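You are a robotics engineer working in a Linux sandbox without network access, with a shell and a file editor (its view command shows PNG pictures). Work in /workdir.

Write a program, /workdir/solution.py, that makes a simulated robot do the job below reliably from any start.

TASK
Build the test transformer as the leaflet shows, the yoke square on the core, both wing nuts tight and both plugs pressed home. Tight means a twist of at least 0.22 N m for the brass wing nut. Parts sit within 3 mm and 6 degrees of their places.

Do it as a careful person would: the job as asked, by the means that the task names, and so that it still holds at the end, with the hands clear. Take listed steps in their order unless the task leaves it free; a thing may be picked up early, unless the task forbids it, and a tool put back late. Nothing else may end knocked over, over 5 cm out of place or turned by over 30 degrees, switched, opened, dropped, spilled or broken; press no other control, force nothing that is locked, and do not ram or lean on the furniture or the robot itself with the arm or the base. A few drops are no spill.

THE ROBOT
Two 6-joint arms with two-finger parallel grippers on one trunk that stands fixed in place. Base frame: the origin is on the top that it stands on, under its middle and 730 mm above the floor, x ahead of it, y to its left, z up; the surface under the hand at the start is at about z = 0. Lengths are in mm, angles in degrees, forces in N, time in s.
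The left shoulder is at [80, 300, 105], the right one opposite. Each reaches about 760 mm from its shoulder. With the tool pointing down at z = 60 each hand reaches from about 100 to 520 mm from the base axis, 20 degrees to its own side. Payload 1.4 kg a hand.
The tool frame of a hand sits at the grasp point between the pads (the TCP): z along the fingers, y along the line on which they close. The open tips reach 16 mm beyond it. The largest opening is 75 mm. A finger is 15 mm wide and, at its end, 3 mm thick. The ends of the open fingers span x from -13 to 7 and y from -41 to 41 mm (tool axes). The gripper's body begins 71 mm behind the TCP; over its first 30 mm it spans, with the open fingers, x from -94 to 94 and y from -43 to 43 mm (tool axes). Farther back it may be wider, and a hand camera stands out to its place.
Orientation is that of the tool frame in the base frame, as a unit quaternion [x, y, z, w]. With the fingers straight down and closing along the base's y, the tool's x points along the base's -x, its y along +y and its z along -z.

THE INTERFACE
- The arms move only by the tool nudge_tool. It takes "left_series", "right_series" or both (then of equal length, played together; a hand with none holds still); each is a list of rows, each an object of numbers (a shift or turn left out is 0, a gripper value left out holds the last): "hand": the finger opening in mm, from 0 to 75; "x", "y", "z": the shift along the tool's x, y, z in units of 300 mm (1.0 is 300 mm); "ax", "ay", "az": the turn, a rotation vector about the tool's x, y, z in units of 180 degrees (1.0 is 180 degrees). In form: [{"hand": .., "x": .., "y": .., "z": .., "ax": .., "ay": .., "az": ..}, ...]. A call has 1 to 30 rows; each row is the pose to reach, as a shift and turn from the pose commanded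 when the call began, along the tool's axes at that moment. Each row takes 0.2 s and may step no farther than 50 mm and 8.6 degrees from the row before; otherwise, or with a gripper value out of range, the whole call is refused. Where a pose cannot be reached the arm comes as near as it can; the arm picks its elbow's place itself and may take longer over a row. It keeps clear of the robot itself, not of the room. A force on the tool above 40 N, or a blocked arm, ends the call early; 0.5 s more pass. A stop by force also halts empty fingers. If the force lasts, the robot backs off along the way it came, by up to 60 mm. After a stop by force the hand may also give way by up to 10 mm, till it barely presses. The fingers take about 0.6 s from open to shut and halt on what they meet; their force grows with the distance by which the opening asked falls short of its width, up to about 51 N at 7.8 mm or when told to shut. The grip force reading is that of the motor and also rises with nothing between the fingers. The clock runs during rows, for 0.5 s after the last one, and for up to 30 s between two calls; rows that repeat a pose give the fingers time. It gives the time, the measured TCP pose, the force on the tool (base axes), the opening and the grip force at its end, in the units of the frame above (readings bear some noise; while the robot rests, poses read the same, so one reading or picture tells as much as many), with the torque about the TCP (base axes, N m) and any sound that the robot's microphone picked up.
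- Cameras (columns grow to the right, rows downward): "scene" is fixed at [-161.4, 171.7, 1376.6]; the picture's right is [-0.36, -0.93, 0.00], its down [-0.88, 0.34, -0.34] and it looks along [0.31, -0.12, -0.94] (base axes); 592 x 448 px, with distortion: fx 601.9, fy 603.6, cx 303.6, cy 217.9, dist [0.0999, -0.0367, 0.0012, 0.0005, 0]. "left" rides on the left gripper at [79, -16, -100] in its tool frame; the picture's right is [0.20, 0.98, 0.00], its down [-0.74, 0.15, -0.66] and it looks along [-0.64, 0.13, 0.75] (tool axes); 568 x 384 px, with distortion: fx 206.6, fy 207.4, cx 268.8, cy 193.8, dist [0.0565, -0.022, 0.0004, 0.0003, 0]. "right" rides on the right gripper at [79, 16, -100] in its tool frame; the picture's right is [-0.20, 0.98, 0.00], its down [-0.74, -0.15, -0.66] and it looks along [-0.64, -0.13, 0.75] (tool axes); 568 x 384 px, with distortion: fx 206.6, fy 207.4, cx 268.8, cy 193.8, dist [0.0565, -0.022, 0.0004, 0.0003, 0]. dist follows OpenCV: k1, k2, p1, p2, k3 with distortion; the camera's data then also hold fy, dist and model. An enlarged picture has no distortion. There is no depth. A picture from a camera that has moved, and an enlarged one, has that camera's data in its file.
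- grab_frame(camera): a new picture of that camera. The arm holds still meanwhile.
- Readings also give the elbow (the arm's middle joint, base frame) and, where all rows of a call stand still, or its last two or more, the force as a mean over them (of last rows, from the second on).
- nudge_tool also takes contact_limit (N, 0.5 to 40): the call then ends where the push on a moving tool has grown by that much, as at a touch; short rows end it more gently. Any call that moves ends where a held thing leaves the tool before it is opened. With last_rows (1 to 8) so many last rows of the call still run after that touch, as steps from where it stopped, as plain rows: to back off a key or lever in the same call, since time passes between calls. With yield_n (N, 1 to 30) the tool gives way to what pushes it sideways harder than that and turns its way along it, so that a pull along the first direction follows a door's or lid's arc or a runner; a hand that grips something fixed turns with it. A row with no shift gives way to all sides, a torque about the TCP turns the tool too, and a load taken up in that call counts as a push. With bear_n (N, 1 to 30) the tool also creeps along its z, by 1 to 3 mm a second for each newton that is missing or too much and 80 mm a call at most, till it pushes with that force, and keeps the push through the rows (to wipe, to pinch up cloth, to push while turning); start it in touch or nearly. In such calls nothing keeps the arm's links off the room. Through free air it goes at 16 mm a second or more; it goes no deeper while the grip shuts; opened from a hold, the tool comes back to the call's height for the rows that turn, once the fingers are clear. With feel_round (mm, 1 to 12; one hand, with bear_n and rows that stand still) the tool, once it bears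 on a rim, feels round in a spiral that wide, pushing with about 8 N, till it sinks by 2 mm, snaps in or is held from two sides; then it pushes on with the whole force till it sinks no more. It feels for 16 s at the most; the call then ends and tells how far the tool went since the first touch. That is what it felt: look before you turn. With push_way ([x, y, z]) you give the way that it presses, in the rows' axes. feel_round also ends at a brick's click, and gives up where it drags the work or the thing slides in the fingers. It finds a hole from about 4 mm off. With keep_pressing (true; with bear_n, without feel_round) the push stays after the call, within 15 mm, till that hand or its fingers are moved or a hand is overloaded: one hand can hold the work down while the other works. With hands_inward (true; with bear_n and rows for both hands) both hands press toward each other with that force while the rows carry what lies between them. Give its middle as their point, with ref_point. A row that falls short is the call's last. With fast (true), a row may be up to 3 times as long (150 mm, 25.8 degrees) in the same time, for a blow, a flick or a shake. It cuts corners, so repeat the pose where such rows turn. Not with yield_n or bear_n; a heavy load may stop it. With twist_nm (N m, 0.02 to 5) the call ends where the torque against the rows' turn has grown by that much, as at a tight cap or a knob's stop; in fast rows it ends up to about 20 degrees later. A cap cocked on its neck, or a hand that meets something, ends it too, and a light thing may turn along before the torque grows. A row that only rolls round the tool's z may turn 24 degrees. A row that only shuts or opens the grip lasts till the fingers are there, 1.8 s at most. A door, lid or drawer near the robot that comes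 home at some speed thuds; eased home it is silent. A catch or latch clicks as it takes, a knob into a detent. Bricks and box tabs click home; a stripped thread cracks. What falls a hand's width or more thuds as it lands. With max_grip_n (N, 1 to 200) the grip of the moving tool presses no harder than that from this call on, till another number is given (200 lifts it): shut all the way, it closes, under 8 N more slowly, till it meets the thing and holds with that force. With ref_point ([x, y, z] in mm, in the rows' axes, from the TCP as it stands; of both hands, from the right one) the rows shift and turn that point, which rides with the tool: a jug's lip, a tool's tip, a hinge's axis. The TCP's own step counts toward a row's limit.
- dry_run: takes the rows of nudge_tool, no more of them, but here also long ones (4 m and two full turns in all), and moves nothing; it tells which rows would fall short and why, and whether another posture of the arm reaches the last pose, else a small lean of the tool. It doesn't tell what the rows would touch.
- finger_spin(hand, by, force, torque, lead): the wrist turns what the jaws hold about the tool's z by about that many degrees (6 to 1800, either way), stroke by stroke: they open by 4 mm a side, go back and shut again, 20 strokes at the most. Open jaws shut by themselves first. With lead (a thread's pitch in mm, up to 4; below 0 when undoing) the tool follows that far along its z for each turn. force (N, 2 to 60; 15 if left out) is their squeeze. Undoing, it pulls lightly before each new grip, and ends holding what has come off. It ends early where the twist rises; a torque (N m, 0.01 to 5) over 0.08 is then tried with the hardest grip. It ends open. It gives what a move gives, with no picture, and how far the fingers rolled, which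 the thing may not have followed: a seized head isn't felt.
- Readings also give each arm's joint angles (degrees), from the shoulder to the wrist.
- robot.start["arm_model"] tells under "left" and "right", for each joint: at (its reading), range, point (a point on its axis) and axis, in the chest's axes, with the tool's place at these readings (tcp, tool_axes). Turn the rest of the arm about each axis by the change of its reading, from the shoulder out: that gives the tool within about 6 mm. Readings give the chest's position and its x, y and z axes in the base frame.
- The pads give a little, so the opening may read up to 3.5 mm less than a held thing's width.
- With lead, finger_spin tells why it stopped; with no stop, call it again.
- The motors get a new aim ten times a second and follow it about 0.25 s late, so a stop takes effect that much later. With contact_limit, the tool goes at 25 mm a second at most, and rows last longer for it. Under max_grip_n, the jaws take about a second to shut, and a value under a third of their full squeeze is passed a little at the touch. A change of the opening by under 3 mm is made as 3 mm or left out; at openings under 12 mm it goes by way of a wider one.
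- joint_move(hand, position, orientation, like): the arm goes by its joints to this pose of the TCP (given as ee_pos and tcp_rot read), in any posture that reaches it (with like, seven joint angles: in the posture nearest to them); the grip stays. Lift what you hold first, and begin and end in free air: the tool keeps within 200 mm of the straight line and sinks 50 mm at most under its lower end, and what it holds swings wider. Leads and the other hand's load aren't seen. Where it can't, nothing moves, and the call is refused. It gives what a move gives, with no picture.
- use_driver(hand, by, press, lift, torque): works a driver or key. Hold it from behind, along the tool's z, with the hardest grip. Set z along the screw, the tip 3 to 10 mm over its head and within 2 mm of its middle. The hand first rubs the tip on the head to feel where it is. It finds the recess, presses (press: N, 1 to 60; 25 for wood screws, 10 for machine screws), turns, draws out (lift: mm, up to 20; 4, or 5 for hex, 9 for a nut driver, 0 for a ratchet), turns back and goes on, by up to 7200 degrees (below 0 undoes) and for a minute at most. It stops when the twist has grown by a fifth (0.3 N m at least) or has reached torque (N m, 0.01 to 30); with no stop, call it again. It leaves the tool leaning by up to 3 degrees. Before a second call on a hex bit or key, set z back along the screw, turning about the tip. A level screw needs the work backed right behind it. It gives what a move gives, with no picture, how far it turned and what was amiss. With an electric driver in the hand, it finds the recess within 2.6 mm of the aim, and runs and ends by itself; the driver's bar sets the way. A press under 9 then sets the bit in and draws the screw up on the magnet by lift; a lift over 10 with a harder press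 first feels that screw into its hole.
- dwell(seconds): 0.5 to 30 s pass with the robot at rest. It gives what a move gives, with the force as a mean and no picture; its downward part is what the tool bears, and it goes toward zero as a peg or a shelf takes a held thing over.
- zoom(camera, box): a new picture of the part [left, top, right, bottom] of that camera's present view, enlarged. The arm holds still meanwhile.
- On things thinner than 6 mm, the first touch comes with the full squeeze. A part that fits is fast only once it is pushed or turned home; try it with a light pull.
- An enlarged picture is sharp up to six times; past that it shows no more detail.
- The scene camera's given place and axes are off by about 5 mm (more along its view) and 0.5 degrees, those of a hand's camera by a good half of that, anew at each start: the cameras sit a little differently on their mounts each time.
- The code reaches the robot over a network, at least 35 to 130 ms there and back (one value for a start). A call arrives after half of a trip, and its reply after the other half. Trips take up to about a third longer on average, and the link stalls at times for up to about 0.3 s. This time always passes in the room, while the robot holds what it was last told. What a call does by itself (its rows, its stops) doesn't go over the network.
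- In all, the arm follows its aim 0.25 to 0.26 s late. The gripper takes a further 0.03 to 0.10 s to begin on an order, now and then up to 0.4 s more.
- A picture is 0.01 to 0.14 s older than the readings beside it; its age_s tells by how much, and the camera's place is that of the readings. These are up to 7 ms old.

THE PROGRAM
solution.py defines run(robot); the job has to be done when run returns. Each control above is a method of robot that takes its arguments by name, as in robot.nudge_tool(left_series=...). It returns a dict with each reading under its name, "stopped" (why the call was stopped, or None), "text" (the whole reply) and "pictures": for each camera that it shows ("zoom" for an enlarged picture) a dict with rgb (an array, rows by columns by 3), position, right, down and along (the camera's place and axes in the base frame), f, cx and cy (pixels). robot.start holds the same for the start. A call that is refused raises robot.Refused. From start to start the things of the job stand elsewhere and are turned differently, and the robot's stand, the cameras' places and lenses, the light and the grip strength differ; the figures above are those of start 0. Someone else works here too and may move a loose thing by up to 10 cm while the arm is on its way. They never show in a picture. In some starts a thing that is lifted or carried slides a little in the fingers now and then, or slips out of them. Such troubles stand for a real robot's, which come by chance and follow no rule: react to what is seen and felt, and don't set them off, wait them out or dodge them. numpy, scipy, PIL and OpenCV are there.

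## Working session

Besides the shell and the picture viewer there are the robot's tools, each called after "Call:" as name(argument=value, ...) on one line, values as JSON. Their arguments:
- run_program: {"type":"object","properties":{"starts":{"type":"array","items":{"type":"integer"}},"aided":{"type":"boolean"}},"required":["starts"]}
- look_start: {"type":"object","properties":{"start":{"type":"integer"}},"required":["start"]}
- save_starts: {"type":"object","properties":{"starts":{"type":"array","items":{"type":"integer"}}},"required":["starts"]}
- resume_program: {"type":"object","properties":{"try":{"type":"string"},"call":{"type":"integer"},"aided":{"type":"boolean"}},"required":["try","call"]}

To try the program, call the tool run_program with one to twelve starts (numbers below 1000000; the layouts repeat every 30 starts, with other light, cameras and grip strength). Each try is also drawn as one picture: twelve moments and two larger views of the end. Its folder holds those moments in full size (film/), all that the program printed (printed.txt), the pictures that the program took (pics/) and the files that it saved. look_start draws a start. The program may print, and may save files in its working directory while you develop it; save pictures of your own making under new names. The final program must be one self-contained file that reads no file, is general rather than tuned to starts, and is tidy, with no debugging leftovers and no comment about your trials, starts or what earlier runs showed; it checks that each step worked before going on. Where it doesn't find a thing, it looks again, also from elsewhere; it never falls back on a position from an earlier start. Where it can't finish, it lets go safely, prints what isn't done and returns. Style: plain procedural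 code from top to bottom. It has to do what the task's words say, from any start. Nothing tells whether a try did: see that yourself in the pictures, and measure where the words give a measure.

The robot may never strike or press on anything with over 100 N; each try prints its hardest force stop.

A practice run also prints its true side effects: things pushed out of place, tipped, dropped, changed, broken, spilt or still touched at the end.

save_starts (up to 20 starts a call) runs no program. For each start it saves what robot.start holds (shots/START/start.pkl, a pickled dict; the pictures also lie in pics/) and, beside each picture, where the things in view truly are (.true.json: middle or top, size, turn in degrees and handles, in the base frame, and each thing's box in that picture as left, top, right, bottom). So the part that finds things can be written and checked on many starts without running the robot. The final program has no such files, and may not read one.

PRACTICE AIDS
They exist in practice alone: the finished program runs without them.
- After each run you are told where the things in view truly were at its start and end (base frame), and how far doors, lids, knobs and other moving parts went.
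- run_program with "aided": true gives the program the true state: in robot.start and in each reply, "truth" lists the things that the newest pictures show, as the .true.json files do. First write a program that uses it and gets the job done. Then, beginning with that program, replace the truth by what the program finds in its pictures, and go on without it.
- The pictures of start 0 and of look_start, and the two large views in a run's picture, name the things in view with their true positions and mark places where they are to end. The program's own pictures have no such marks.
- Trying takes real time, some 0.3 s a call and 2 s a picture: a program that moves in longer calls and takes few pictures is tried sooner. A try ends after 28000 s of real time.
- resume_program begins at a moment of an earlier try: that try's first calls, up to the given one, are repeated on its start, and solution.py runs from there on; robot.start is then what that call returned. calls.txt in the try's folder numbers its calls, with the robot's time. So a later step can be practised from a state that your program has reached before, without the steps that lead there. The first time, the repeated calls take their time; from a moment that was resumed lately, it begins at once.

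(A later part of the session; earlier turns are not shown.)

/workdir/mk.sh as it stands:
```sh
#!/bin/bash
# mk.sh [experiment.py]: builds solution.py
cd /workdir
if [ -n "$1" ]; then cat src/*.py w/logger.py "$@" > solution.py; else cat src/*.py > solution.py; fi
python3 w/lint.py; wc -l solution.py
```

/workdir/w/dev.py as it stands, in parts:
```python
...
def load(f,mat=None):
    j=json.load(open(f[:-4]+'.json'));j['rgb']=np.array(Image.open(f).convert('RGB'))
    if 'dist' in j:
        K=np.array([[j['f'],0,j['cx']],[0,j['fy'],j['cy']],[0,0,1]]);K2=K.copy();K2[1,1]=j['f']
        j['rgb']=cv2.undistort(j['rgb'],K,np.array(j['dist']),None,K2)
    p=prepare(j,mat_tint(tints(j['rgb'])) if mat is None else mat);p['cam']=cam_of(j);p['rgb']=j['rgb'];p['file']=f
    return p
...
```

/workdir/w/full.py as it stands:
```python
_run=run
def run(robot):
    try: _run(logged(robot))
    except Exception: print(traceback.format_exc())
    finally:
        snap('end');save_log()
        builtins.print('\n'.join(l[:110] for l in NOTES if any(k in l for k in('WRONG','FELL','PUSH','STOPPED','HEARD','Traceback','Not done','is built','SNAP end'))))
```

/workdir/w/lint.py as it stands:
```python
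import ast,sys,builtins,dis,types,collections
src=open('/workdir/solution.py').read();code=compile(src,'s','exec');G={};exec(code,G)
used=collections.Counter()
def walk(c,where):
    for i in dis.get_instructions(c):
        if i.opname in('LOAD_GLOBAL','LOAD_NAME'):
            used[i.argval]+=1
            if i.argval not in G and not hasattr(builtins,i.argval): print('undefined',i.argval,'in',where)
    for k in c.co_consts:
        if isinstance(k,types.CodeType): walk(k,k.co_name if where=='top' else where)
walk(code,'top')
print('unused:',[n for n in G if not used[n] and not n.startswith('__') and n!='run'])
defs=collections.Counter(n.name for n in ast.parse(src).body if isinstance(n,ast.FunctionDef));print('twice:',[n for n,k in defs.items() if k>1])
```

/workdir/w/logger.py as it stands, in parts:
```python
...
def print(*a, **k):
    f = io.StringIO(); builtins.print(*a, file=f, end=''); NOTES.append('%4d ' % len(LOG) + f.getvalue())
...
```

```bash
cd /workdir; ./mk.sh w/full.py
```

```text
unused: []
twice: ['run']
2152 solution.py
```

Call:
run_program(starts=[0,2,5,8,14,19])

```text
start 0: the program ran to its end; ended at 816 s after 442 calls; force stops 0; side effects: none; picture: runs/012_start0/film.png
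truly, at the start (base frame, mm): fibre spacer middle [270.0, 175.0, 14.0], turned -90.0 degrees; red coil middle [358.0, 192.0, 35.0], turned -65.0 degrees; fibre spacer middle [319.0, -221.0, 14.0], turned 92.0 degrees; blue coil middle [422.0, -224.0, 35.0], turned 139.0 degrees; insulating plate middle [280.0, 335.0, 25.0], turned -90.0 degrees; iron yoke middle [380.0, 335.0, 23.0], turned -86.0 degrees; clamp bar middle [455.0, 270.0, 26.0], turned -90.0 degrees; brass wing nut middle [327.0, -280.0, 18.0], turned 179.0 degrees; brass wing nut middle [270.0, -340.0, 20.0], turned -60.0 degrees; bridging plug middle [415.0, -301.0, 17.0], turned -35.0 degrees; lamp plug middle [492.0, -114.0, 17.0], turned 30.0 degrees; black measuring lead middle [461.0, 472.0, 2.0]; yellow measuring lead middle [462.0, -472.0, 2.0]; transformer leaflet middle [645.0, 228.0, 133.0], turned -90.0 degrees; red measuring lead middle [461.0, 525.0, 2.0]; blue measuring lead middle [461.0, -525.0, 2.0]
truly, at the end (base frame, mm): red coil middle [337.0, 42.0, 87.0], turned -89.0 degrees; fibre spacer middle [345.0, -42.0, 58.0], turned -179.0 degrees; blue coil middle [337.0, -42.0, 87.0], turned -90.0 degrees; insulating plate middle [345.0, 0.0, 115.0], turned -90.0 degrees; iron yoke middle [345.0, 1.0, 133.0], turned 90.0 degrees; clamp bar middle [345.0, 0.0, 150.0], turned 90.0 degrees; brass wing nut middle [344.0, 72.0, 166.0], turned -94.0 degrees; brass wing nut middle [270.0, -340.0, 20.0], turned -80.0 degrees; bridging plug middle [415.0, -301.0, 17.0], turned -35.0 degrees; lamp plug middle [492.0, -114.0, 17.0], turned 30.0 degrees; yellow measuring lead middle [462.0, -472.0, 2.0]; blue measuring lead middle [461.0, -525.0, 2.0]; yellow test plug middle [592.0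, -458.0, 7.0], turned -90.0 degrees; black measuring lead middle [461.0, 472.0, 2.0]; transformer stand middle [345.0, 0.0, 89.0], turned -90.0 degrees; transformer kit board middle [365.0, 0.0, 13.0], turned -90.0 degrees
 289  535.3 WENT WRONG bar
 343  632.8 WENT WRONG left nut
 359  664.6 STOPPED stopped in row 8 (left hand): the held thing left the tool; the commanded pose is now the 
 359  664.6 WENT WRONG left nut
 359  664.6 FELL left nut [330.87  96.62 165.91]
 417  762.3 WENT WRONG left nut
 438  812.1 WENT WRONG left nut
 440  813.5 WENT WRONG left nut
 440 Traceback (most recent call last):
  File "solution.py", line 2148, in run
    try: _run(logged(robot))
 
 440 SNAP end t 813.5

start 2: the program ran to its end; ended at 902 s after 433 calls; force stops 0; side effects: none; picture: runs/012_start2/film.png
truly, at the start (base frame, mm): fibre spacer middle [259.0, 255.0, 14.0], turned 76.0 degrees; red coil middle [358.0, 242.0, 35.0], turned -65.0 degrees; fibre spacer middle [264.0, -165.0, 14.0], turned 126.0 degrees; blue coil middle [357.0, -142.0, 35.0], turned -110.0 degrees; insulating plate middle [280.0, 385.0, 25.0], turned -90.0 degrees; iron yoke middle [380.0, 385.0, 23.0], turned -86.0 degrees; clamp bar middle [455.0, 320.0, 26.0], turned -90.0 degrees; brass wing nut middle [332.0, -220.0, 18.0], turned -143.0 degrees; brass wing nut middle [335.0, -291.0, 18.0], turned -99.0 degrees; bridging plug middle [430.0, -271.0, 17.0], turned 12.0 degrees; lamp plug middle [423.0, -374.0, 17.0], turned -119.0 degrees; yellow measuring lead middle [462.0, -422.0, 2.0]; blue measuring lead middle [461.0, -475.0, 2.0]; transformer leaflet middle [645.0, 278.0, 133.0], turned -90.0 degrees; yellow test plug middle [592.0, -408.0, 7.0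], turned -90.0 degrees; black measuring lead middle [461.0, 522.0, 2.0]
truly, at the end (base frame, mm): red coil middle [337.0, 92.0, 87.0], turned -90.0 degrees; blue coil middle [337.0, 8.0, 87.0], turned -90.0 degrees; insulating plate middle [345.0, 50.0, 115.0], turned 90.0 degrees; iron yoke middle [345.0, 50.0, 133.0], turned 90.0 degrees; clamp bar middle [345.0, 49.0, 150.0], turned 90.0 degrees; brass wing nut middle [348.0, 121.0, 164.0], turned 82.0 degrees; brass wing nut middle [343.0, -282.0, 22.0], turned -32.0 degrees; bridging plug middle [430.0, -271.0, 17.0], turned 12.0 degrees; lamp plug middle [423.0, -374.0, 17.0], turned -118.0 degrees; yellow measuring lead middle [462.0, -422.0, 2.0]; blue measuring lead middle [461.0, -475.0, 2.0]; black measuring lead middle [461.0, 522.0, 2.0]; red measuring lead middle [461.0, 575.0, 2.0]; yellow test plug middle [592.0, -436.0, 7.0], turned -90.0 degrees; yellow test plug middle [592.0, -408.0, 7.0], turned -90.0 degrees; blue test plug middle [592.0, -461.0, 7.0], turned -90.0 degrees
  96  159.2 WENT WRONG right spacer
 106  180.8 WENT WRONG right spacer
 250  418.2 WENT WRONG left nut
 283  490.9 STOPPED stopped in row 3 (left hand): the held thing left the tool; the commanded pose is now the 
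 283  490.9 WENT WRONG left nut
 283  490.9 FELL left nut [346.3  138.34 169.28]
 327  581.3 WENT WRONG left nut
 329  612.7 WENT WRONG left nut
 338  645.7 WENT WRONG left nut
 340  663.6 WENT WRONG left nut
 433 Not done: left nut, right nut, bridging plug, lamp plug
 433 SNAP end t 901.5

start 5: the program ran to its end; ended at 3545 s after 2246 calls; force stops 0; side effects: none; picture: runs/012_start5/film.png
truly, at the start (base frame, mm): fibre spacer middle [270.0, 125.0, 14.0], turned -90.0 degrees; red coil middle [358.0, 142.0, 35.0], turned -65.0 degrees; fibre spacer middle [344.0, -246.0, 14.0], turned 175.0 degrees; blue coil middle [422.0, -263.0, 35.0], turned -20.0 degrees; insulating plate middle [280.0, 285.0, 25.0], turned -90.0 degrees; iron yoke middle [380.0, 285.0, 23.0], turned -86.0 degrees; clamp bar middle [455.0, 220.0, 26.0], turned -90.0 degrees; brass wing nut middle [414.0, -387.0, 18.0], turned -24.0 degrees; brass wing nut middle [267.0, -305.0, 18.0], turned -118.0 degrees; bridging plug middle [319.0, -398.0, 17.0], turned 129.0 degrees; lamp plug middle [422.0, -460.0, 17.0], turned 123.0 degrees; black measuring lead middle [461.0, 422.0, 2.0]; red measuring lead middle [461.0, 475.0, 2.0]; black test plug middle [592.0, 408.0, 7.0], turned -90.0 degrees; yellow measuring lead middle [462.0, -522.0, 2.0]; transformer stand middle [345.0, -50.0, 89.0], turned -90.0 degrees
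truly, at the end (base frame, mm): red coil middle [337.0, -8.0, 87.0], turned -90.0 degrees; fibre spacer middle [344.0, -92.0, 58.0], turned -90.0 degrees; blue coil middle [336.0, -91.0, 87.0], turned -90.0 degrees; insulating plate middle [344.0, -49.0, 115.0], turned -90.0 degrees; iron yoke middle [344.0, -49.0, 133.0], turned 90.0 degrees; clamp bar middle [344.0, -49.0, 150.0], turned -91.0 degrees; brass wing nut middle [345.0, 41.0, 164.0], turned -44.0 degrees; bridging plug middle [319.0, -398.0, 17.0], turned 129.0 degrees; lamp plug middle [422.0, -459.0, 17.0], turned 123.0 degrees; black measuring lead middle [461.0, 422.0, 2.0]; red measuring lead middle [461.0, 475.0, 2.0]; yellow measuring lead middle [462.0, -522.0, 2.0]; blue measuring lead middle [461.0, -575.0, 2.0]; black test plug middle [592.0, 408.0, 7.0], turned -90.0 degrees; black test plug middle [592.0, 436.0, 7.0], turned -90.0 degrees; red test plug middle [592.0, 461.0, 7.0], turned -90.0 degrees
d in row 8 (left hand): the held thing left the tool; the commanded pose is now the 
2162 3414.1 STOPPED stopped in row 8 (left hand): the held thing left the tool; the commanded pose is now the 
2166 3420.6 STOPPED stopped in row 8 (left hand): the held thing left the tool; the commanded pose is now the 
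2170 3426.6 STOPPED stopped in row 8 (left hand): the held thing left the tool; the commanded pose is now the 
2174 3432.2 STOPPED stopped in row 8 (left hand): the held thing left the tool; the commanded pose is now the 
2178 3437.6 STOPPED stopped in row 8 (left hand): the held thing left the tool; the commanded pose is now the 
2182 3443.9 STOPPED stopped in row 8 (left hand): the held thing left the tool; the commanded pose is now the 
2186 3450.1 STOPPED stopped in row 8 (left hand): the held thing left the tool; the commanded pose is now the 
2190 3456.2 STOPPED stopped in row 8 (left hand): the held thing left the tool; the commanded pose is now the 
2194 3462.4 STOPPED stopped in row 8 (left hand): the held thing left the tool; the commanded pose is now the 
2198 3469.1 STOPPED stopped in row 8 (left hand): the held thing left the tool; the commanded pose is now the 
2202 3475.4 STOPPED stopped in row 8 (left hand): the held thing left the tool; the commanded pose is now the 
2206 3481.9 STOPPED stopped in row 8 (left hand): the held thing left the tool; the commanded pose is now the 
2210 3488.0 STOPPED stopped in row 8 (left hand): the held thing left the tool; the commanded pose is now the 
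2214 3494.0 STOPPED stopped in row 8 (left hand): the held thing left the tool; the commanded pose is now the 
2218 3500.3 STOPPED stopped in row 8 (left hand): the held thing left the tool; the commanded pose is now the 
2222 3506.6 STOPPED stopped in row 8 (left hand): the held thing left the tool; the commanded pose is now the 
2226 3512.7 STOPPED stopped in row 8 (left hand): the held thing left the tool; the commanded pose is now the 
2230 3518.8 STOPPED stopped in row 8 (left hand): the held thing left the tool; the commanded pose is now the 
2234 3525.0 STOPPED stopped in row 8 (left hand): the held thing left the tool; the commanded pose is now the 
2238 3531.2 STOPPED stopped in row 8 (left hand): the held thing left the tool; the commanded pose is now the 
2242 3537.9 STOPPED stopped in row 8 (left hand): the held thing left the tool; the commanded pose is now the 
2246 Not done: left nut, right nut, bridging plug, lamp plug
2246 SNAP end t 3544.6

start 8: the program ran to its end; ended at 595 s after 235 calls; force stops 0; side effects: none; picture: runs/012_start8/film.png
truly, at the start (base frame, mm): fibre spacer middle [259.0, 201.0, 14.0], turned 154.0 degrees; red coil middle [371.0, 157.0, 35.0], turned -83.0 degrees; fibre spacer middle [271.0, -212.0, 14.0], turned -172.0 degrees; blue coil middle [391.0, -153.0, 35.0], turned -91.0 degrees; insulating plate middle [280.0, 335.0, 25.0], turned -90.0 degrees; iron yoke middle [374.0, 318.0, 23.0], turned -128.0 degrees; clamp bar middle [455.0, 270.0, 26.0], turned -90.0 degrees; brass wing nut middle [395.0, -226.0, 18.0], turned 176.0 degrees; brass wing nut middle [270.0, -340.0, 20.0], turned -60.0 degrees; bridging plug middle [312.0, -303.0, 17.0], turned -59.0 degrees; lamp plug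 middle [391.0, -427.0, 17.0], turned 52.0 degrees; black measuring lead middle [461.0, 472.0, 2.0]; yellow measuring lead middle [462.0, -472.0, 2.0]; transformer leaflet middle [645.0, 228.0, 133.0], turned -90.0 degrees; red measuring lead middle [461.0, 525.0, 2.0]; blue measuring lead middle [461.0, -525.0, 2.0]
truly, at the end (base frame, mm): fibre spacer middle [345.0, 43.0, 58.0], turned 90.0 degrees; red coil middle [371.0, 157.0, 35.0], turned -83.0 degrees; fibre spacer middle [256.0, -207.0, 14.0], turned 90.0 degrees; blue coil middle [391.0, -153.0, 35.0], turned -91.0 degrees; insulating plate middle [280.0, 335.0, 25.0], turned -90.0 degrees; iron yoke middle [374.0, 318.0, 23.0], turned -127.0 degrees; clamp bar middle [455.0, 270.0, 26.0], turned -90.0 degrees; brass wing nut middle [392.0, -226.0, 17.0], turned 177.0 degrees; brass wing nut middle [270.0, -340.0, 20.0], turned -60.0 degrees; bridging plug middle [312.0, -303.0, 17.0], turned -59.0 degrees; lamp plug middle [391.0, -427.0, 17.0], turned 52.0 degrees; black measuring lead middle [461.0, 472.0, 2.0]; yellow measuring lead middle [462.0, -472.0, 2.0]; red measuring lead middle [461.0, 525.0, 2.0]; blue measuring lead middle [461.0, -525.0, 2.0]; black test plug middle [592.0, 458.0, 7.0], turned -90.0 degrees
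 106  168.4 WENT WRONG right spacer
 117  191.5 WENT WRONG right spacer
 128  227.8 WENT WRONG right spacer
 137  256.8 WENT WRONG right spacer
 146  291.7 WENT WRONG right spacer
 155  323.5 WENT WRONG right spacer
 164  353.6 WENT WRONG right spacer
 173  386.9 WENT WRONG right spacer
 182  417.0 WENT WRONG right spacer
 207  485.5 WENT WRONG right spacer
 216  509.2 WENT WRONG right spacer
 225  549.7 WENT WRONG right spacer
 234  592.2 WENT WRONG right spacer
 235 Not done: right spacer, red coil, blue coil, plate, yoke, bar, left nut, right nut, bridging plug, lamp p
 235 SNAP end t 595.0

start 14: the program ran to its end; ended at 2239 s after 1184 calls; force stops 0; side effects: none; picture: runs/012_start14/film.png
truly, at the start (base frame, mm): fibre spacer middle [270.0, 225.0, 14.0], turned -90.0 degrees; red coil middle [368.0, 283.0, 35.0], turned 97.0 degrees; fibre spacer middle [261.0, -99.0, 14.0], turned -72.0 degrees; blue coil middle [423.0, -143.0, 35.0], turned 13.0 degrees; insulating plate middle [280.0, 385.0, 25.0], turned -90.0 degrees; iron yoke middle [380.0, 385.0, 23.0], turned -86.0 degrees; clamp bar middle [455.0, 320.0, 26.0], turned -90.0 degrees; brass wing nut middle [285.0, -193.0, 18.0], turned -141.0 degrees; brass wing nut middle [332.0, -168.0, 18.0], turned 11.0 degrees; bridging plug middle [420.0, -244.0, 17.0], turned 139.0 degrees; lamp plug middle [432.0, -327.0, 17.0], turned -10.0 degrees; yellow measuring lead middle [462.0, -422.0, 2.0]; blue measuring lead middle [461.0, -475.0, 2.0]; transformer leaflet middle [645.0, 278.0, 133.0], turned -90.0 degrees; yellow test plug middle [592.0, -408.0, 7.0], turned -90.0 degrees; black measuring lead middle [461.0, 522.0, 2.0]
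truly, at the end (base frame, mm): red coil middle [337.0, 92.0, 87.0], turned -91.0 degrees; blue coil middle [336.0, 8.0, 87.0], turned -90.0 degrees; insulating plate middle [345.0, 51.0, 115.0], turned 90.0 degrees; iron yoke middle [344.0, 50.0, 133.0], turned 90.0 degrees; clamp bar middle [344.0, 51.0, 150.0], turned 90.0 degrees; brass wing nut middle [345.0, 140.0, 164.0], turned 139.0 degrees; brass wing nut middle [346.0, -165.0, 17.0], turned -170.0 degrees; bridging plug middle [420.0, -244.0, 17.0], turned 139.0 degrees; lamp plug middle [432.0, -327.0, 17.0], turned -10.0 degrees; yellow measuring lead middle [462.0, -422.0, 2.0]; blue measuring lead middle [461.0, -475.0, 2.0]; black measuring lead middle [461.0, 522.0, 2.0]; red measuring lead middle [461.0, 575.0, 2.0]; yellow test plug middle [592.0, -436.0, 7.0], turned -90.0 degrees; yellow test plug middle [592.0, -408.0, 7.0], turned -90.0 degrees; blue test plug middle [592.0, -461.0, 7.0], turned -90.0 degrees
d in row 8 (left hand): the held thing left the tool; the commanded pose is now the 
1100 2099.3 STOPPED stopped in row 8 (left hand): the held thing left the tool; the commanded pose is now the 
1104 2106.2 STOPPED stopped in row 8 (left hand): the held thing left the tool; the commanded pose is now the 
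1108 2113.0 STOPPED stopped in row 8 (left hand): the held thing left the tool; the commanded pose is now the 
1112 2119.5 STOPPED stopped in row 8 (left hand): the held thing left the tool; the commanded pose is now the 
1116 2126.0 STOPPED stopped in row 8 (left hand): the held thing left the tool; the commanded pose is now the 
1120 2132.6 STOPPED stopped in row 8 (left hand): the held thing left the tool; the commanded pose is now the 
1124 2139.2 STOPPED stopped in row 8 (left hand): the held thing left the tool; the commanded pose is now the 
1128 2146.2 STOPPED stopped in row 8 (left hand): the held thing left the tool; the commanded pose is now the 
1132 2153.1 STOPPED stopped in row 8 (left hand): the held thing left the tool; the commanded pose is now the 
1136 2160.1 STOPPED stopped in row 8 (left hand): the held thing left the tool; the commanded pose is now the 
1140 2166.3 STOPPED stopped in row 8 (left hand): the held thing left the tool; the commanded pose is now the 
1144 2173.4 STOPPED stopped in row 8 (left hand): the held thing left the tool; the commanded pose is now the 
1148 2180.2 STOPPED stopped in row 8 (left hand): the held thing left the tool; the commanded pose is now the 
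1152 2186.8 STOPPED stopped in row 8 (left hand): the held thing left the tool; the commanded pose is now the 
1156 2193.6 STOPPED stopped in row 8 (left hand): the held thing left the tool; the commanded pose is now the 
1160 2199.9 STOPPED stopped in row 8 (left hand): the held thing left the tool; the commanded pose is now the 
1164 2206.7 STOPPED stopped in row 8 (left hand): the held thing left the tool; the commanded pose is now the 
1168 2212.9 STOPPED stopped in row 8 (left hand): the held thing left the tool; the commanded pose is now the 
1172 2219.7 STOPPED stopped in row 8 (left hand): the held thing left the tool; the commanded pose is now the 
1176 2225.7 STOPPED stopped in row 8 (left hand): the held thing left the tool; the commanded pose is now the 
1180 2232.5 STOPPED stopped in row 8 (left hand): the held thing left the tool; the commanded pose is now the 
1184 Not done: left nut, right nut, bridging plug, lamp plug
1184 SNAP end t 2239.0

start 19: the program ran to its end; ended at 804 s after 396 calls; force stops 0; side effects: none; picture: runs/012_start19/film.png
truly, at the start (base frame, mm): fibre spacer middle [270.0, 175.0, 14.0], turned -90.0 degrees; red coil middle [375.0, 173.0, 35.0], turned -102.0 degrees; fibre spacer middle [260.0, -190.0, 14.0], turned 92.0 degrees; blue coil middle [412.0, -150.0, 35.0], turned 89.0 degrees; insulating plate middle [280.0, 335.0, 25.0], turned -90.0 degrees; iron yoke middle [395.0, 307.0, 23.0], turned -89.0 degrees; clamp bar middle [455.0, 270.0, 26.0], turned -90.0 degrees; brass wing nut middle [304.0, -298.0, 18.0], turned -91.0 degrees; brass wing nut middle [426.0, -250.0, 18.0], turned -95.0 degrees; bridging plug middle [317.0, -157.0, 17.0], turned 114.0 degrees; lamp plug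 middle [416.0, -401.0, 17.0], turned 159.0 degrees; black measuring lead middle [461.0, 472.0, 2.0]; yellow measuring lead middle [462.0, -472.0, 2.0]; transformer leaflet middle [645.0, 228.0, 133.0], turned -90.0 degrees; red measuring lead middle [461.0, 525.0, 2.0]; blue measuring lead middle [461.0, -525.0, 2.0]
truly, at the end (base frame, mm): red coil middle [337.0, 42.0, 87.0], turned -90.0 degrees; blue coil middle [337.0, -42.0, 87.0], turned -90.0 degrees; insulating plate middle [345.0, 0.0, 115.0], turned 90.0 degrees; iron yoke middle [344.0, 1.0, 133.0], turned 90.0 degrees; clamp bar middle [344.0, 0.0, 150.0], turned -90.0 degrees; brass wing nut middle [345.0, -90.0, 170.0], turned -65.0 degrees; brass wing nut middle [345.0, 90.0, 164.0], turned -112.0 degrees; bridging plug middle [317.0, -157.0, 17.0], turned 114.0 degrees; lamp plug middle [416.0, -401.0, 17.0], turned 159.0 degrees; black measuring lead middle [461.0, 472.0, 2.0]; yellow measuring lead middle [462.0, -472.0, 2.0]; blue measuring lead middle [461.0, -525.0, 2.0]; red measuring lead middle [461.0, 525.0, 2.0]; yellow test plug middle [592.0, -458.0, 7.0], turned -90.0 degrees; black test plug middle [592.0, 458.0, 7.0], turned -90.0 degrees; yellow test plug middle [592.0, -486.0, 7.0], turned -90.0 degrees
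 112  213.8 STOPPED stopped in row 5 (right hand): the held thing left the tool; the commanded pose is now the
 112  213.8 WENT WRONG blue coil
 112  213.8 FELL blue coil [ 402.6  -151.65   60.2 ]
 247  518.3 STOPPED stopped in row 4 (right hand): the held thing left the tool; the commanded pose is now the
 247  518.3 WENT WRONG left nut
 247  518.3 FELL left nut [ 432.39 -252.28  158.21]
 302  659.7 STOPPED stopped in row 11 (left hand): the held thing left the tool; the commanded pose is now the
 334  700.4 WENT WRONG right nut
 334  700.4 FELL right nut [343.12 -91.58 159.48]
 396 Not done: right nut, bridging plug, lamp plug
 396 SNAP end t 803.8
```

```bash
cd /workdir; grep -n "DONE" runs/012_start*/notes.txt | awk '{print $1,$2,$3,$4,$5,$6}' | sed 's/runs.012_//; s/notes.txt:[0-9]*://' | paste -sd' ' | fold -w 200; sed -n '/DONE bar/,$p' runs/012_start19/notes.txt | cut -c1-150 | head -150
```

```text
start0/ 64 118.0 DONE left spacer start0/ 84 149.4 DONE right spacer start0/ 115 199.5 DONE red coil start0/ 166 347.2 DONE blue coil start0/ 185 375.1 DONE plate  start0/ 206 411.2 DONE yoke  start0/
 333 609.7 DONE bar  start14/ 64 119.3 DONE left spacer start14/ 84 152.7 DONE right spacer start14/ 136 307.8 DONE red coil start14/ 159 354.5 DONE blue coil start14/ 181 391.9 DONE plate  start14/ 2
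03 430.7 DONE yoke  start14/ 227 474.2 DONE bar  start19/ 64 113.6 DONE left spacer start19/ 84 144.3 DONE right spacer start19/ 104 175.9 DONE red coil start19/ 164 359.0 DONE blue coil start19/ 185 
392.4 DONE plate  start19/ 208 429.8 DONE yoke  start19/ 237 471.2 DONE bar  start19/ 312 671.0 DONE left nut start2/ 64 113.7 DONE left spacer start2/ 125 206.6 DONE right spacer start2/ 145 239.6 DO
NE red coil start2/ 165 273.8 DONE blue coil start2/ 186 308.4 DONE plate  start2/ 208 346.0 DONE yoke  start2/ 247 409.4 DONE bar  start5/ 73 133.8 DONE left spacer start5/ 93 165.6 DONE right spacer
 start5/ 113 199.3 DONE red coil start5/ 133 234.0 DONE blue coil start5/ 153 264.1 DONE plate  start5/ 193 327.3 DONE yoke  start5/ 547 852.8 DONE bar  start8/ 64 114.6 DONE left spacer
 237  471.2 DONE bar
 237 SNAP plan left nut t 471.2
 237    sits? left nut [  89.17 -340.89 -143.85  -18.87  -87.46   12.69]
 237  471.2 PLAN left nut right False tilt 19 > 20 width 33 to [236.23  -5.25  17.49]
 240  506.2 search left nut met 0.87 like 0.91 seen 1.00 n 121
 242  511.0 see left nut met 0.80 like 0.90 seen 1.00 n 220
 243    at part [-1.07 -0.61 -1.79  0.03 -0.05  0.04] 2.1
 244    closed left nut 31.4 of 33
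 246  516.0 held left nut met 0.85 like 0.80 seen 0.91 n 185
 246    moved in hand [-0.1 -0.1 -1.3  0.2  0.6  0. ]
 247  518.3 STOPPED stopped in row 4 (right hand): the held thing left the tool; the commanded pose is now the measured one
 247  518.3 WENT WRONG left nut
 247  518.3 FELL left nut [ 432.39 -252.28  158.21]
 251  525.5 search left nut met 0.91 like 0.79 seen 1.00 n 46
 251 SNAP plan left nut t 525.5
 251    sits? left nut [ 115.78 -374.83 -150.77    0.32    0.33  -49.3 ]
 251  525.5 PLAN left nut right True tilt 35 > 35 width 34 to [343.11  89.09 160.5 ]
 254  537.4 search left nut met 0.87 like 0.75 seen 1.00 n 129
 256  539.7 see left nut met 0.72 like 0.75 seen 1.00 n 241
 257    at part [ 1.56  0.15 -1.68  0.17  0.22  0.22] 2.3
 258    closed left nut 32.9 of 34
 260  544.7 held left nut met 0.71 like 0.72 seen 0.93 n 220
 260    moved in hand [-0.2 -0.7  1.7  0.1 -0.9  0.1]
 262  550.2 held left nut met 0.68 like 0.71 seen 0.94 n 222
 262    moved in hand [-0.3 -0.   0.4 -0.1  0.  -0.1]
 262 SNAP over left nut t 550.2
 263  550.2 stand met 0.80 like 0.38 seen 0.19 n 110
 264  550.2 pair left nut met 0.78 like 0.78 seen 0.94 n 175
 264  550.2 pair stand met 0.78 like 0.17 seen 0.07 n 58
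 264    dab 0 miss [-2.78 -0.14 19.47 -0.3  -0.47  0.38] height 19.6 entry 7
 266  554.0 pair left nut met 0.81 like 0.81 seen 0.94 n 166
 266  554.0 pair stand met 0.91 like 0.26 seen 0.06 n 57
 266    dab 1 miss [-1.96  2.41  2.8   0.56 -0.22 -0.16] height 3.0 entry 7
 268  556.5 pair left nut met 0.80 like 0.80 seen 0.94 n 166
 268  556.5 pair stand met 0.95 like 0.05 seen 0.05 n 58
 268    dab 2 miss [-0.51  0.08  2.47 -0.04  0.02  0.  ] height 2.5 entry 7
 269    borne 1.5 [-1.63  1.37 -3.54  0.    0.54  0.28]
 275  571.5 nut on stud met 0.90 like 0.92 seen 1.00 n 188
 275    nut at [ -0.31  89.21 159.54] axis [-0.01 -0.    1.  ] yaw 180
 279  580.1 nut on stud met 0.83 like 0.91 seen 1.00 n 186
 279    nut at [ -0.28  91.39 159.06] axis [0.01 0.01 1.  ] yaw 51
 281  586.9 nut on stud met 0.85 like 0.91 seen 1.00 n 190
 281    nut at [  0.25  91.27 158.81] axis [0.   0.01 1.  ] yaw 51
 283  593.9 nut on stud met 0.82 like 0.90 seen 1.00 n 187
 283    nut at [  0.15  91.   158.25] axis [0.01 0.   1.  ] yaw 49
 285  600.6 nut on stud met 0.85 like 0.91 seen 1.00 n 186
 285    nut at [ -0.07  91.26 157.88] axis [0.01 0.   1.  ] yaw 48
 287  607.3 nut on stud met 0.83 like 0.90 seen 0.99 n 178
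 287    nut at [  0.34  91.33 156.34] axis [0.01 0.01 1.  ] yaw 48
 289  613.9 nut on stud met 0.79 like 0.92 seen 1.00 n 190
 289    nut at [ -0.16  90.79 157.35] axis [ 0. -0.  1.] yaw 49
 291  620.8 nut on stud met 0.82 like 0.93 seen 0.95 n 176
 291    nut at [  0.42  91.48 155.71] axis [0.01 0.01 1.  ] yaw 50
 293  627.7 nut on stud met 0.84 like 0.93 seen 0.95 n 179
 293    nut at [ -0.04  91.1  155.79] axis [0.01 0.01 1.  ] yaw 50
 295  635.0 nut on stud met 0.78 like 0.92 seen 0.91 n 176
 295    nut at [ -0.93  90.86 154.34] axis [0.01 0.01 1.  ] yaw 49
 297  642.0 nut on stud met 0.79 like 0.92 seen 0.92 n 175
 297    nut at [ -0.2   90.77 154.93] axis [0.01 0.01 1.  ] yaw 49
 299  648.6 nut on stud met 0.75 like 0.93 seen 0.90 n 150
 299    nut at [  0.16  91.69 153.6 ] axis [0.01 0.01 1.  ] yaw 50
 301  656.2 nut on stud met 0.75 like 0.93 seen 0.91 n 157
 301    nut at [ -0.24  90.77 154.1 ] axis [0.   0.01 1.  ] yaw 49
 302  659.7 STOPPED stopped in row 11 (left hand): the held thing left the tool; the commanded pose is now the measured one
 304  661.0 nut on stud met 0.76 like 0.94 seen 0.87 n 135
 304    nut at [  0.19  88.8  152.66] axis [0.01 0.   1.  ] yaw 168
 305 SNAP tighten left nut t 663.2
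 307  666.4 twist 8.0 turned -5.54 [0.31 0.04 0.39] 32.9 [-2.1  0.4  1.2]
 308  667.5 twist 11.5 turned -8.45 [0.29 0.08 0.43] 32.9 [-2.3  0.5 -0.1]
 309  668.7 twist 15.0 turned -11.81 [0.35 0.04 0.45] 32.9 [-1.6  0.2  0.1]
 312  671.0 nut on stud met 0.74 like 0.93 seen 0.89 n 155
 312    nut at [  0.71  90.61 152.46] axis [ 0.01 -0.01  1.  ] yaw 158
 312  671.0 DONE left nut
 312 SNAP plan right nut t 671.0
 312    sits? right nut [ -31.79 -206.44 -143.59  -15.56  -88.03   14.24]
 312  671.0 PLAN right nut right True tilt 19 > 70 width 33 to [342.02 -90.84 160.5 ]
 315  677.9 search right nut met 0.90 like 0.90 seen 1.00 n 118
 317  681.8 see right nut met 0.82 like 0.89 seen 1.00 n 222
 318    at part [ 0.87  0.05  0.21 -0.04  0.01 -0.26] -0.5
 319    closed right nut 31.4 of 33
 321  686.7 held right nut met 0.81 like 0.63 seen 0.90 n 181
 321    moved in hand [ 0.1 -0.2 -0.2  0.2  1.6  0.2]
 323  691.7 held right nut met 0.82 like 0.82 seen 0.91 n 175
 323    moved in hand [-0.4 -0.2  1.1  0.4 -2.1 -0.5]
 323 SNAP over right nut t 691.7
 324  691.7 stand met 0.69 like 0.15 seen 0.27 n 101
 325  691.7 pair right nut met 0.85 like 0.94 seen 0.90 n 137
 325  691.7 pair stand met 0.68 like 0.37 seen 0.24 n 108
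 325    dab 0 miss [-1.77  1.39 15.08 -2.15 -0.77  0.67] height 15.3 entry 7
 327  695.0 pair right nut met 0.84 like 0.93 seen 0.91 n 147
 327  695.0 pair stand met 0.55 like 0.42 seen 0.20 n 107
 328  695.0 held right nut met 0.86 like 0.81 seen 0.91 n 159
 328    moved in hand [ 0.   0.   0.   0.1 -0.2 -0.2]
 329  695.0 pair right nut met 0.85 like 0.93 seen 0.91 n 137
 329  695.0 pair stand met 0.62 like 0.45 seen 0.19 n 108
 329    dab 1 miss [-3.38  2.24  4.9   0.82 -0.36  0.49] height 5.1 entry 7
 331  698.3 pair right nut met 0.83 like 0.93 seen 0.91 n 141
 331  698.3 pair stand met 0.59 like 0.29 seen 0.22 n 117
 332  698.3 held right nut met 0.84 like 0.76 seen 0.91 n 158
 332    moved in hand [ 0.1  0.  -0.1  0.  -0.1 -0.1]
 333  698.3 pair right nut met 0.84 like 0.93 seen 0.90 n 138
 333  698.3 pair stand met 0.61 like 0.31 seen 0.22 n 113
 333    dab 2 miss [ 0.38 -0.08  0.47 -0.58  0.01 -0.17] height 0.6 entry 7
 334    borne 1.5 [ 0.96 -0.05 -1.2   0.   -0.04 -0.21]
 334  700.4 WENT WRONG right nut
 334  700.4 FELL right nut [343.12 -91.58 159.48]
 337  703.1 fallen right nut met 0.49 like 0.57 seen 0.98 n 79
 339  707.8 search right nut
 341  709.8 search right nut
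 343  713.0 search right nut
 370  751.3 search holder met 0.99 like 0.88 seen 1.00 n 165
 370  751.3 search lamp plug met 0.86 like 0.87 seen 0.94 n 63
 370  751.3 search bridging plug met 0.83 like 0.81 seen 1.00 n 58
 370  751.3 search right nut
 370  751.3 search right nut
 396  803.8 search holder met 0.98 like 0.89 seen 1.00 n 170
 396  803.8 search lamp plug met 0.83 like 0.90 seen 1.00 n 64
 396  803.8 search bridging plug met 0.81 like 0.85 seen 0.86 n 31
 396  803.8 search right nut
 396  803.8 search right nut
 396 Not done: right nut, bridging plug, lamp plug
 396 SNAP end t 803.8
```

```bash
cd /workdir; ls -la --time-style=full-iso runs/012_start*/notes.txt runs/012_start*/film.png | cut -c30-; cat > w/tm.py <<'E'
import pickle,sys,collections,numpy as np,glob
for d in sorted(glob.glob('/workdir/runs/%s_*'%sys.argv[1])):
    try: L=pickle.load(open(d+'/log.pkl','rb'))
    except Exception as e: print(d,e); continue
    by=collections.defaultdict(list)
    for c in L: by[c['name']].append(c['real'])
    mv=0
    print(d[-12:],'cpu %.0f'%L[-1]['cpu'],{k:(len(v),round(sum(v))) for k,v in by.items()}, 'rows',sum(len(c['args'].get('left_series',c['args'].get('right_series',[]))) for c in L))
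E
python3 w/tm.py 012
```

```text
046 1970-01-01 00:00:00.000000000 +0000 runs/012_start0/film.png
626 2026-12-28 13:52:00.671707622 +0000 runs/012_start0/notes.txt
067 1970-01-01 00:00:00.000000000 +0000 runs/012_start14/film.png
144 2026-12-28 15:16:03.007579539 +0000 runs/012_start14/notes.txt
731 1970-01-01 00:00:00.000000000 +0000 runs/012_start19/film.png
035 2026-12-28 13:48:26.620145090 +0000 runs/012_start19/notes.txt
592 1970-01-01 00:00:00.000000000 +0000 runs/012_start2/film.png
657 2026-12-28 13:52:00.573358871 +0000 runs/012_start2/notes.txt
355 1970-01-01 00:00:00.000000000 +0000 runs/012_start5/film.png
666 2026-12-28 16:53:39.294790169 +0000 runs/012_start5/notes.txt
731 1970-01-01 00:00:00.000000000 +0000 runs/012_start8/film.png
046 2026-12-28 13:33:45.419452051 +0000 runs/012_start8/notes.txt
s/012_start0 cpu 260 {'zoom': (187, 358), 'nudge_tool': (253, 2767)} rows 2161
/012_start14 cpu 388 {'zoom': (338, 478), 'nudge_tool': (846, 7623)} rows 9409
/012_start19 cpu 286 {'zoom': (162, 242), 'nudge_tool': (234, 2623)} rows 2179
s/012_start2 cpu 388 {'zoom': (184, 269), 'nudge_tool': (249, 2797)} rows 2044
s/012_start5 cpu 413 {'zoom': (676, 834), 'nudge_tool': (1570, 13110)} rows 17129
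s/012_start8 cpu 368 {'zoom': (83, 150), 'nudge_tool': (152, 1814)} rows 1073
```

```bash
cd /workdir; sed -n '/DONE left spacer/,$p' runs/012_start8/notes.txt | cut -c1-140 | head -60; echo ----; sed -n '/DONE left spacer/,/DONE right spacer/p' runs/012_start2/notes.txt | cut -c1-140 | head -40
```

```text
  64  114.6 DONE left spacer
  64 SNAP plan right spacer t 114.6
  64    sits? right spacer [ -75.94 -163.94  -43.94   -0.08   -0.01    7.99]
  64  114.6 PLAN right spacer right True tilt 15 > 15 width 48 to [351.88 -43.17  54.  ]
  67  125.8 see right spacer met 0.98 like 0.89 seen 1.00 n 312
  69  128.0 see right spacer met 0.92 like 0.91 seen 1.00 n 383
  70    at part [-0.47  0.29  0.28  0.09 -0.01 -0.05] -0.1
  71    closed right spacer 46.8 of 48
  73  132.4 held right spacer met 0.72 like 0.91 seen 0.96 n 342
  73    moved in hand [-2.2 -0.1 -1.2  0.9  0.2 -0.1]
  75  136.8 held right spacer met 0.79 like 0.76 seen 0.96 n 341
  75    moved in hand [ 0.2  0.  -0.1 -0.  -0.3 -0. ]
  75 SNAP over right spacer t 136.8
  76  136.8 stand met 0.80 like 0.58 seen 0.79 n 385
  77  136.8 pair right spacer met 0.95 like 0.84 seen 0.88 n 177
  77  136.8 pair stand met 0.82 like 0.60 seen 0.71 n 387
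  77    dab 0 miss [ 2.28 -2.7  76.83 -0.24 -0.2  -0.1 ] height 77.0 entry 66
  79  139.9 pair right spacer met 0.87 like 0.80 seen 0.81 n 159
  79  139.9 pair stand met 0.79 like 0.57 seen 0.71 n 374
  79    dab 1 miss [ 1.13 -0.59 65.09  0.41 -0.45  0.08] height 65.3 entry 66
  81  142.1 pair right spacer met 0.83 like 0.77 seen 0.81 n 162
  81  142.1 pair stand met 0.78 like 0.59 seen 0.70 n 376
  81    dab 2 miss [ 1.09 -0.33 65.16  0.11 -0.08 -0.14] height 65.2 entry 66
  83  144.3 pair right spacer met 0.86 like 0.77 seen 0.70 n 136
  83  144.3 pair stand met 0.80 like 0.63 seen 0.74 n 382
  83    dab 3 miss [ 0.87  2.41 57.37  0.14  0.16 -0.06] height 57.5 entry 66
  85  146.5 pair right spacer met 0.81 like 0.76 seen 0.81 n 161
  85  146.5 pair stand met 0.82 like 0.57 seen 0.72 n 370
  85    dab 4 miss [-1.   -0.23 64.81 -0.15 -0.02 -0.24] height 64.9 entry 66
  87  148.7 pair right spacer met 0.88 like 0.79 seen 0.80 n 146
  87  148.7 pair stand met 0.79 like 0.57 seen 0.71 n 378
  87    dab 5 miss [-0.2  -0.01 64.46  0.31 -0.58  0.34] height 64.7 entry 66
  89  150.9 pair right spacer met 0.85 like 0.72 seen 0.81 n 146
  89  150.9 pair stand met 0.79 like 0.63 seen 0.73 n 378
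  89    dab 6 miss [-0.17 -0.09 64.3   0.37  0.07  0.04] height 64.4 entry 66
  91  153.1 pair right spacer met 0.84 like 0.72 seen 0.82 n 148
  91  153.1 pair stand met 0.79 like 0.55 seen 0.72 n 380
  91    dab 7 miss [ 0.8  -0.49 63.97 -0.14  0.26 -0.16] height 64.1 entry 66
  93  155.2 pair right spacer met 0.83 like 0.73 seen 0.82 n 150
  93  155.2 pair stand met 0.79 like 0.59 seen 0.69 n 368
  93    dab 8 miss [-0.47 -1.36 64.08 -0.46 -0.05 -0.08] height 64.3 entry 66
  95  157.4 pair right spacer met 0.78 like 0.76 seen 0.82 n 161
  95  157.4 pair stand met 0.80 like 0.55 seen 0.70 n 368
  95    dab 9 miss [-0.57  0.08 63.7   0.11 -0.28  0.1 ] height 63.8 entry 66
  96    borne 1.5 [-2.01  1.23 56.23  4.26 -3.17 -0.57]
  97    borne 4 [-2.09  1.11 55.32  4.18 -3.27 -0.42]
  98    borne 8 [-1.99  1.11 55.12  4.18 -3.27 -0.42]
  99  162.1 stand met 0.54 like 0.47 seen 0.82 n 382
 100  162.1 pair right spacer met 0.85 like 0.73 seen 0.62 n 125
 100  162.1 pair stand met 0.54 like 0.50 seen 0.68 n 380
 101  162.1 held right spacer met 0.74 like 0.60 seen 0.95 n 329
 101    moved in hand [ 1.8 -0.2 -3.  -0.9  0.2 -0.4]
 102  162.1 pair right spacer met 0.93 like 0.82 seen 0.62 n 140
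 102  162.1 pair stand met 0.49 like 0.51 seen 0.75 n 377
 104  168.4 stand met 0.84 like 0.70 seen 0.55 n 444
 105  168.4 pair right spacer met 0.20 like -0.02 seen 0.61 n 114
 106  168.4 held right spacer met 0.46 like 0.44 seen 0.96 n 324
 106  168.4 held right spacer met 0.45 like 0.44 seen 0.96 n 324
 106  168.4 WENT WRONG right spacer
 109  176.5 held right spacer met 0.85 like 0.83 seen 0.96 n 323
----
  64  113.7 DONE left spacer
  64 SNAP plan right spacer t 113.7
  64    sits? right spacer [ -84.54 -170.01  -44.3     0.11   -0.13   35.64]
  64  113.7 PLAN right spacer right True tilt 20 > 20 width 48 to [347.79   5.05  54.  ]
  67  123.2 see right spacer met 0.99 like 0.91 seen 1.00 n 298
  69  125.1 see right spacer met 0.80 like 0.93 seen 1.00 n 383
  70    at part [ 0.67 -0.59 -0.83  0.14  0.14 -0.13] 0.5
  71    closed right spacer 46.8 of 48
  73  129.6 held right spacer met 0.71 like 0.94 seen 0.97 n 337
  73    moved in hand [ 2.2 -0.2 -1.5  0.1  0.2  0.1]
  75  136.1 held right spacer met 0.79 like 0.75 seen 0.97 n 334
  75    moved in hand [-0.1 -0.   0.   0.1  0.  -0. ]
  75 SNAP over right spacer t 136.1
  76  136.1 stand met 0.82 like 0.64 seen 0.63 n 389
  77  136.1 pair right spacer met 0.95 like 0.83 seen 0.88 n 170
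  77  136.1 pair stand met 0.87 like 0.63 seen 0.63 n 393
  77    dab 0 miss [-0.9   0.13 79.86  0.36 -0.16  0.04] height 80.0 entry 66
  79  139.1 pair right spacer met 0.78 like 0.79 seen 0.75 n 148
  79  139.1 pair stand met 0.89 like 0.63 seen 0.68 n 385
  79    dab 1 miss [-0.83  0.62 64.53  1.05 -0.25 -0.18] height 64.9 entry 66
  81  141.3 pair right spacer met 0.64 like 0.74 seen 0.77 n 138
  81  141.3 pair stand met 0.87 like 0.60 seen 0.72 n 377
  81    dab 2 miss [ 0.65 -1.16 64.62 -0.28  0.01  0.06] height 64.7 entry 66
  83  143.8 pair right spacer met 0.70 like 0.69 seen 0.76 n 141
  83  143.8 pair stand met 0.88 like 0.61 seen 0.72 n 369
  83    dab 3 miss [ 0.29 -0.22 64.28  0.04  0.11  0.03] height 64.3 entry 66
  85  146.3 pair right spacer met 0.62 like 0.64 seen 0.77 n 158
  85  146.3 pair stand met 0.88 like 0.61 seen 0.71 n 374
  85    dab 4 miss [-0.32  0.85 64.31 -0.05 -0.16  0.09] height 64.4 entry 66
  87  148.9 pair right spacer met 0.60 like 0.66 seen 0.73 n 144
  87  148.9 pair stand met 0.85 like 0.51 seen 0.70 n 367
  87    dab 5 miss [ 0.83  0.11 64.24  0.09 -0.2   0.03] height 64.3 entry 66
  89  151.4 pair right spacer met 0.62 like 0.65 seen 0.72 n 156
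  89  151.4 pair stand met 0.83 like 0.51 seen 0.71 n 387
  89    dab 6 miss [ 1.35 -1.12 64.23 -0.15 -0.14 -0.37] height 64.3 entry 66
  91  154.0 pair right spacer met 0.64 like 0.74 seen 0.71 n 163
  91  154.0 pair stand met 0.87 like 0.53 seen 0.70 n 358
  91    dab 7 miss [-0.83  0.89 64.28 -0.17  0.07  0.12] height 64.4 entry 66
  93  156.5 pair right spacer met 0.57 like 0.75 seen 0.70 n 153
  93  156.5 pair stand met 0.86 like 0.55 seen 0.70 n 353
```

```bash
cd /workdir; sed -n '/DONE bar/,$p' runs/012_start14/notes.txt | cut -c1-130 | grep -v "nut on stud" | head -90
```

```text
 227  474.2 DONE bar
 227 SNAP plan left nut t 474.2
 227    sits? left nut [ -16.53 -295.34 -142.55   73.29   64.34  -46.81]
 227  474.2 PLAN left nut right False tilt 2 > 5 width 33 to [ 240.1  -127.65   17.49]
 230  495.4 search left nut met 0.86 like 0.89 seen 1.00 n 136
 230    elsewhere (np.float64(8.480822942472608), np.float64(36.16802295020738))
 230  495.4 WENT WRONG left nut
 230 SNAP plan left nut t 495.4
 230    sits? left nut [ -14.73 -298.63 -145.05   83.43  -49.89   62.99]
 230  495.4 PLAN left nut right True tilt 21 > 70 width 33 to [346.74 136.65 160.5 ]
 232  499.1 search left nut met 0.91 like 0.87 seen 1.00 n 140
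 234  502.7 see left nut met 0.72 like 0.89 seen 1.00 n 268
 235    at part [ 0.18 -0.68  0.43  0.28 -0.32 -0.04] -0.5
 236    closed left nut 12.9 of 33
 239  510.3 WENT WRONG left nut
 239 SNAP plan left nut t 510.3
 239    sits? left nut [ -15.26 -296.31 -144.16   83.11  -48.53   63.7 ]
 239  510.3 PLAN left nut right False tilt 5 > 5 width 33 to [ 238.77 -132.62   17.49]
 241  534.4 search left nut met 0.87 like 0.89 seen 1.00 n 140
 241    elsewhere (np.float64(6.776888693830714), np.float64(37.80588342249715))
 241  534.4 WENT WRONG left nut
 241 SNAP plan left nut t 534.4
 241    sits? left nut [  -2.8  -297.08 -144.76   71.48   59.64  -48.4 ]
 241 SNAP plan left nut t 534.4
 241    sits? left nut [ -56.18 -338.97 -142.8   -30.99  -89.86  -53.82]
 241  534.4 PLAN left nut right True tilt 21 > 70 width 33 to [346.74 136.65 160.5 ]
 243  540.2 search left nut met 0.87 like 0.91 seen 1.00 n 147
 243    elsewhere (np.float64(7.133531480136739), np.float64(35.63048431073662))
 243  540.2 WENT WRONG left nut
 243 SNAP plan left nut t 540.2
 243    sits? left nut [ -54.85 -341.47 -144.38  -52.99  -74.88  -24.12]
 243  540.2 PLAN left nut right False tilt 1 > 0 width 33 to [ 240.1  -127.65   17.49]
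 245  561.6 search left nut met 0.86 like 0.91 seen 1.00 n 138
 247  565.0 see left nut met 0.76 like 0.91 seen 1.00 n 234
 248    at part [-0.18  0.34 -0.7   0.02  0.07 -0.04] 0.7
 249    closed left nut 11.7 of 33
 252  572.5 WENT WRONG left nut
 252 SNAP plan left nut t 572.5
 252    sits? left nut [ -53.53 -341.72 -144.42  -52.89  -74.59  -24.61]
 252  572.5 PLAN left nut right False tilt 1 > 0 width 33 to [ 238.77 -132.62   17.49]
 254  594.1 search left nut met 0.86 like 0.91 seen 1.00 n 148
 254    elsewhere (np.float64(7.236671624691283), np.float64(37.93776324209146))
 254  594.1 WENT WRONG left nut
 254 SNAP plan left nut t 594.1
 254    sits? left nut [ -42.46 -334.58 -145.15  -24.95  -90.45  -52.56]
 254  594.1 PLAN left nut left True tilt 44 > 45 width 33 to [346.74 136.65 160.5 ]
 257  609.3 search left nut met 0.87 like 0.91 seen 1.00 n 131
 259  613.6 see left nut met 0.90 like 0.89 seen 1.00 n 202
 260    at part [ 0.64  2.33  1.99 -0.35  0.28  0.04] -1.9
 261    closed left nut 13.2 of 33
 264  621.3 WENT WRONG left nut
 264 SNAP plan left nut t 621.3
 264    sits? left nut [ -38.27 -337.3  -141.08  -25.35  -91.36  -53.09]
 264  621.3 PLAN left nut right False tilt 45 > 45 width 33 to [ 230.15 -127.65   10.  ]
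 267  648.5 search left nut met 0.83 like 0.91 seen 1.00 n 126
 267    elsewhere (np.float64(36.73179735940456), np.float64(88.86688675944295))
 267  648.5 WENT WRONG left nut
 267 SNAP plan left nut t 648.5
 267    sits? left nut [ -36.73 -345.67 -150.86   -0.36   -1.47  -69.14]
 267  648.5 PLAN left nut right True tilt 34 > 35 width 34 to [346.74 136.65 160.5 ]
 269  659.0 search left nut met 0.86 like 0.91 seen 1.00 n 128
 271  663.3 see left nut met 0.80 like 0.91 seen 1.00 n 250
 272    at part [ 0.48 -0.04  0.53  0.16 -0.12  0.15] -0.7
 273    closed left nut 32.7 of 34
 275  668.9 held left nut met 0.81 like 0.93 seen 0.89 n 212
 275    moved in hand [-0.8 -0.2 -1.3 -0.1 -0.1 -0. ]
 277  673.8 held left nut met 0.77 like 0.64 seen 0.89 n 214
 277    moved in hand [ 0.  -0.1  0.   0.2  0.4 -0.2]
 277 SNAP over left nut t 673.8
 278  673.8 stand met 0.88 like -0.00 seen 0.00 n 82
 279  673.8 pair left nut met 0.80 like 0.63 seen 0.89 n 157
 279  673.8 pair stand met 0.62 like -0.00 seen 0.00 n 26
 279    dab 0 miss [ 3.23  1.51 19.86 -0.24 -0.05 -0.03] height 19.9 entry 7
 281  677.8 pair left nut met 0.86 like 0.66 seen 0.88 n 154
 281  677.8 pair stand met 0.98 like 0.00 seen 0.00 n 45
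 281    dab 1 miss [ 0.2  -0.    1.57 -1.17  0.54  0.15] height 1.7 entry 7
 282    borne 1.5 [-0.52 -1.55  1.27 -0.18 -0.04  0.14]
 283    borne 4 [-0.21 -2.05  0.17 -0.12 -0.09 -0.03]
 289    nut at [  0.72  89.94 158.49] axis [0.   0.01 1.  ] yaw 60
 293    nut at [  1.1   91.48 158.74] axis [0.   0.01 1.  ] yaw 58
 295    nut at [  1.09  91.43 158.27] axis [0.01 0.01 1.  ] yaw 59
 297    nut at [  1.07  91.63 157.73] axis [0.01 0.01 1.  ] yaw 57
 299    nut at [  0.79  91.36 156.6 ] axis [0.01 0.01 1.  ] yaw 57
 301    nut at [  0.8   91.56 156.36] axis [0.01 0.01 1.  ] yaw 57
 303    nut at [  1.08  91.54 155.9 ] axis [0.01 0.01 1.  ] yaw 57
 305    nut at [  1.16  91.6  155.67] axis [0.01 0.01 1.  ] yaw 57
 307    nut at [  0.46  90.28 155.15] axis [0.01 0.   1.  ] yaw 58
 309    nut at [  0.94  91.24 154.52] axis [0.01 0.01 1.  ] yaw 57
 311    nut at [  1.26  91.47 153.8 ] axis [0.01 0.01 1.  ] yaw 57
 313    nut at [  0.96  91.58 153.41] axis [0.01 0.01 1.  ] yaw 58
```

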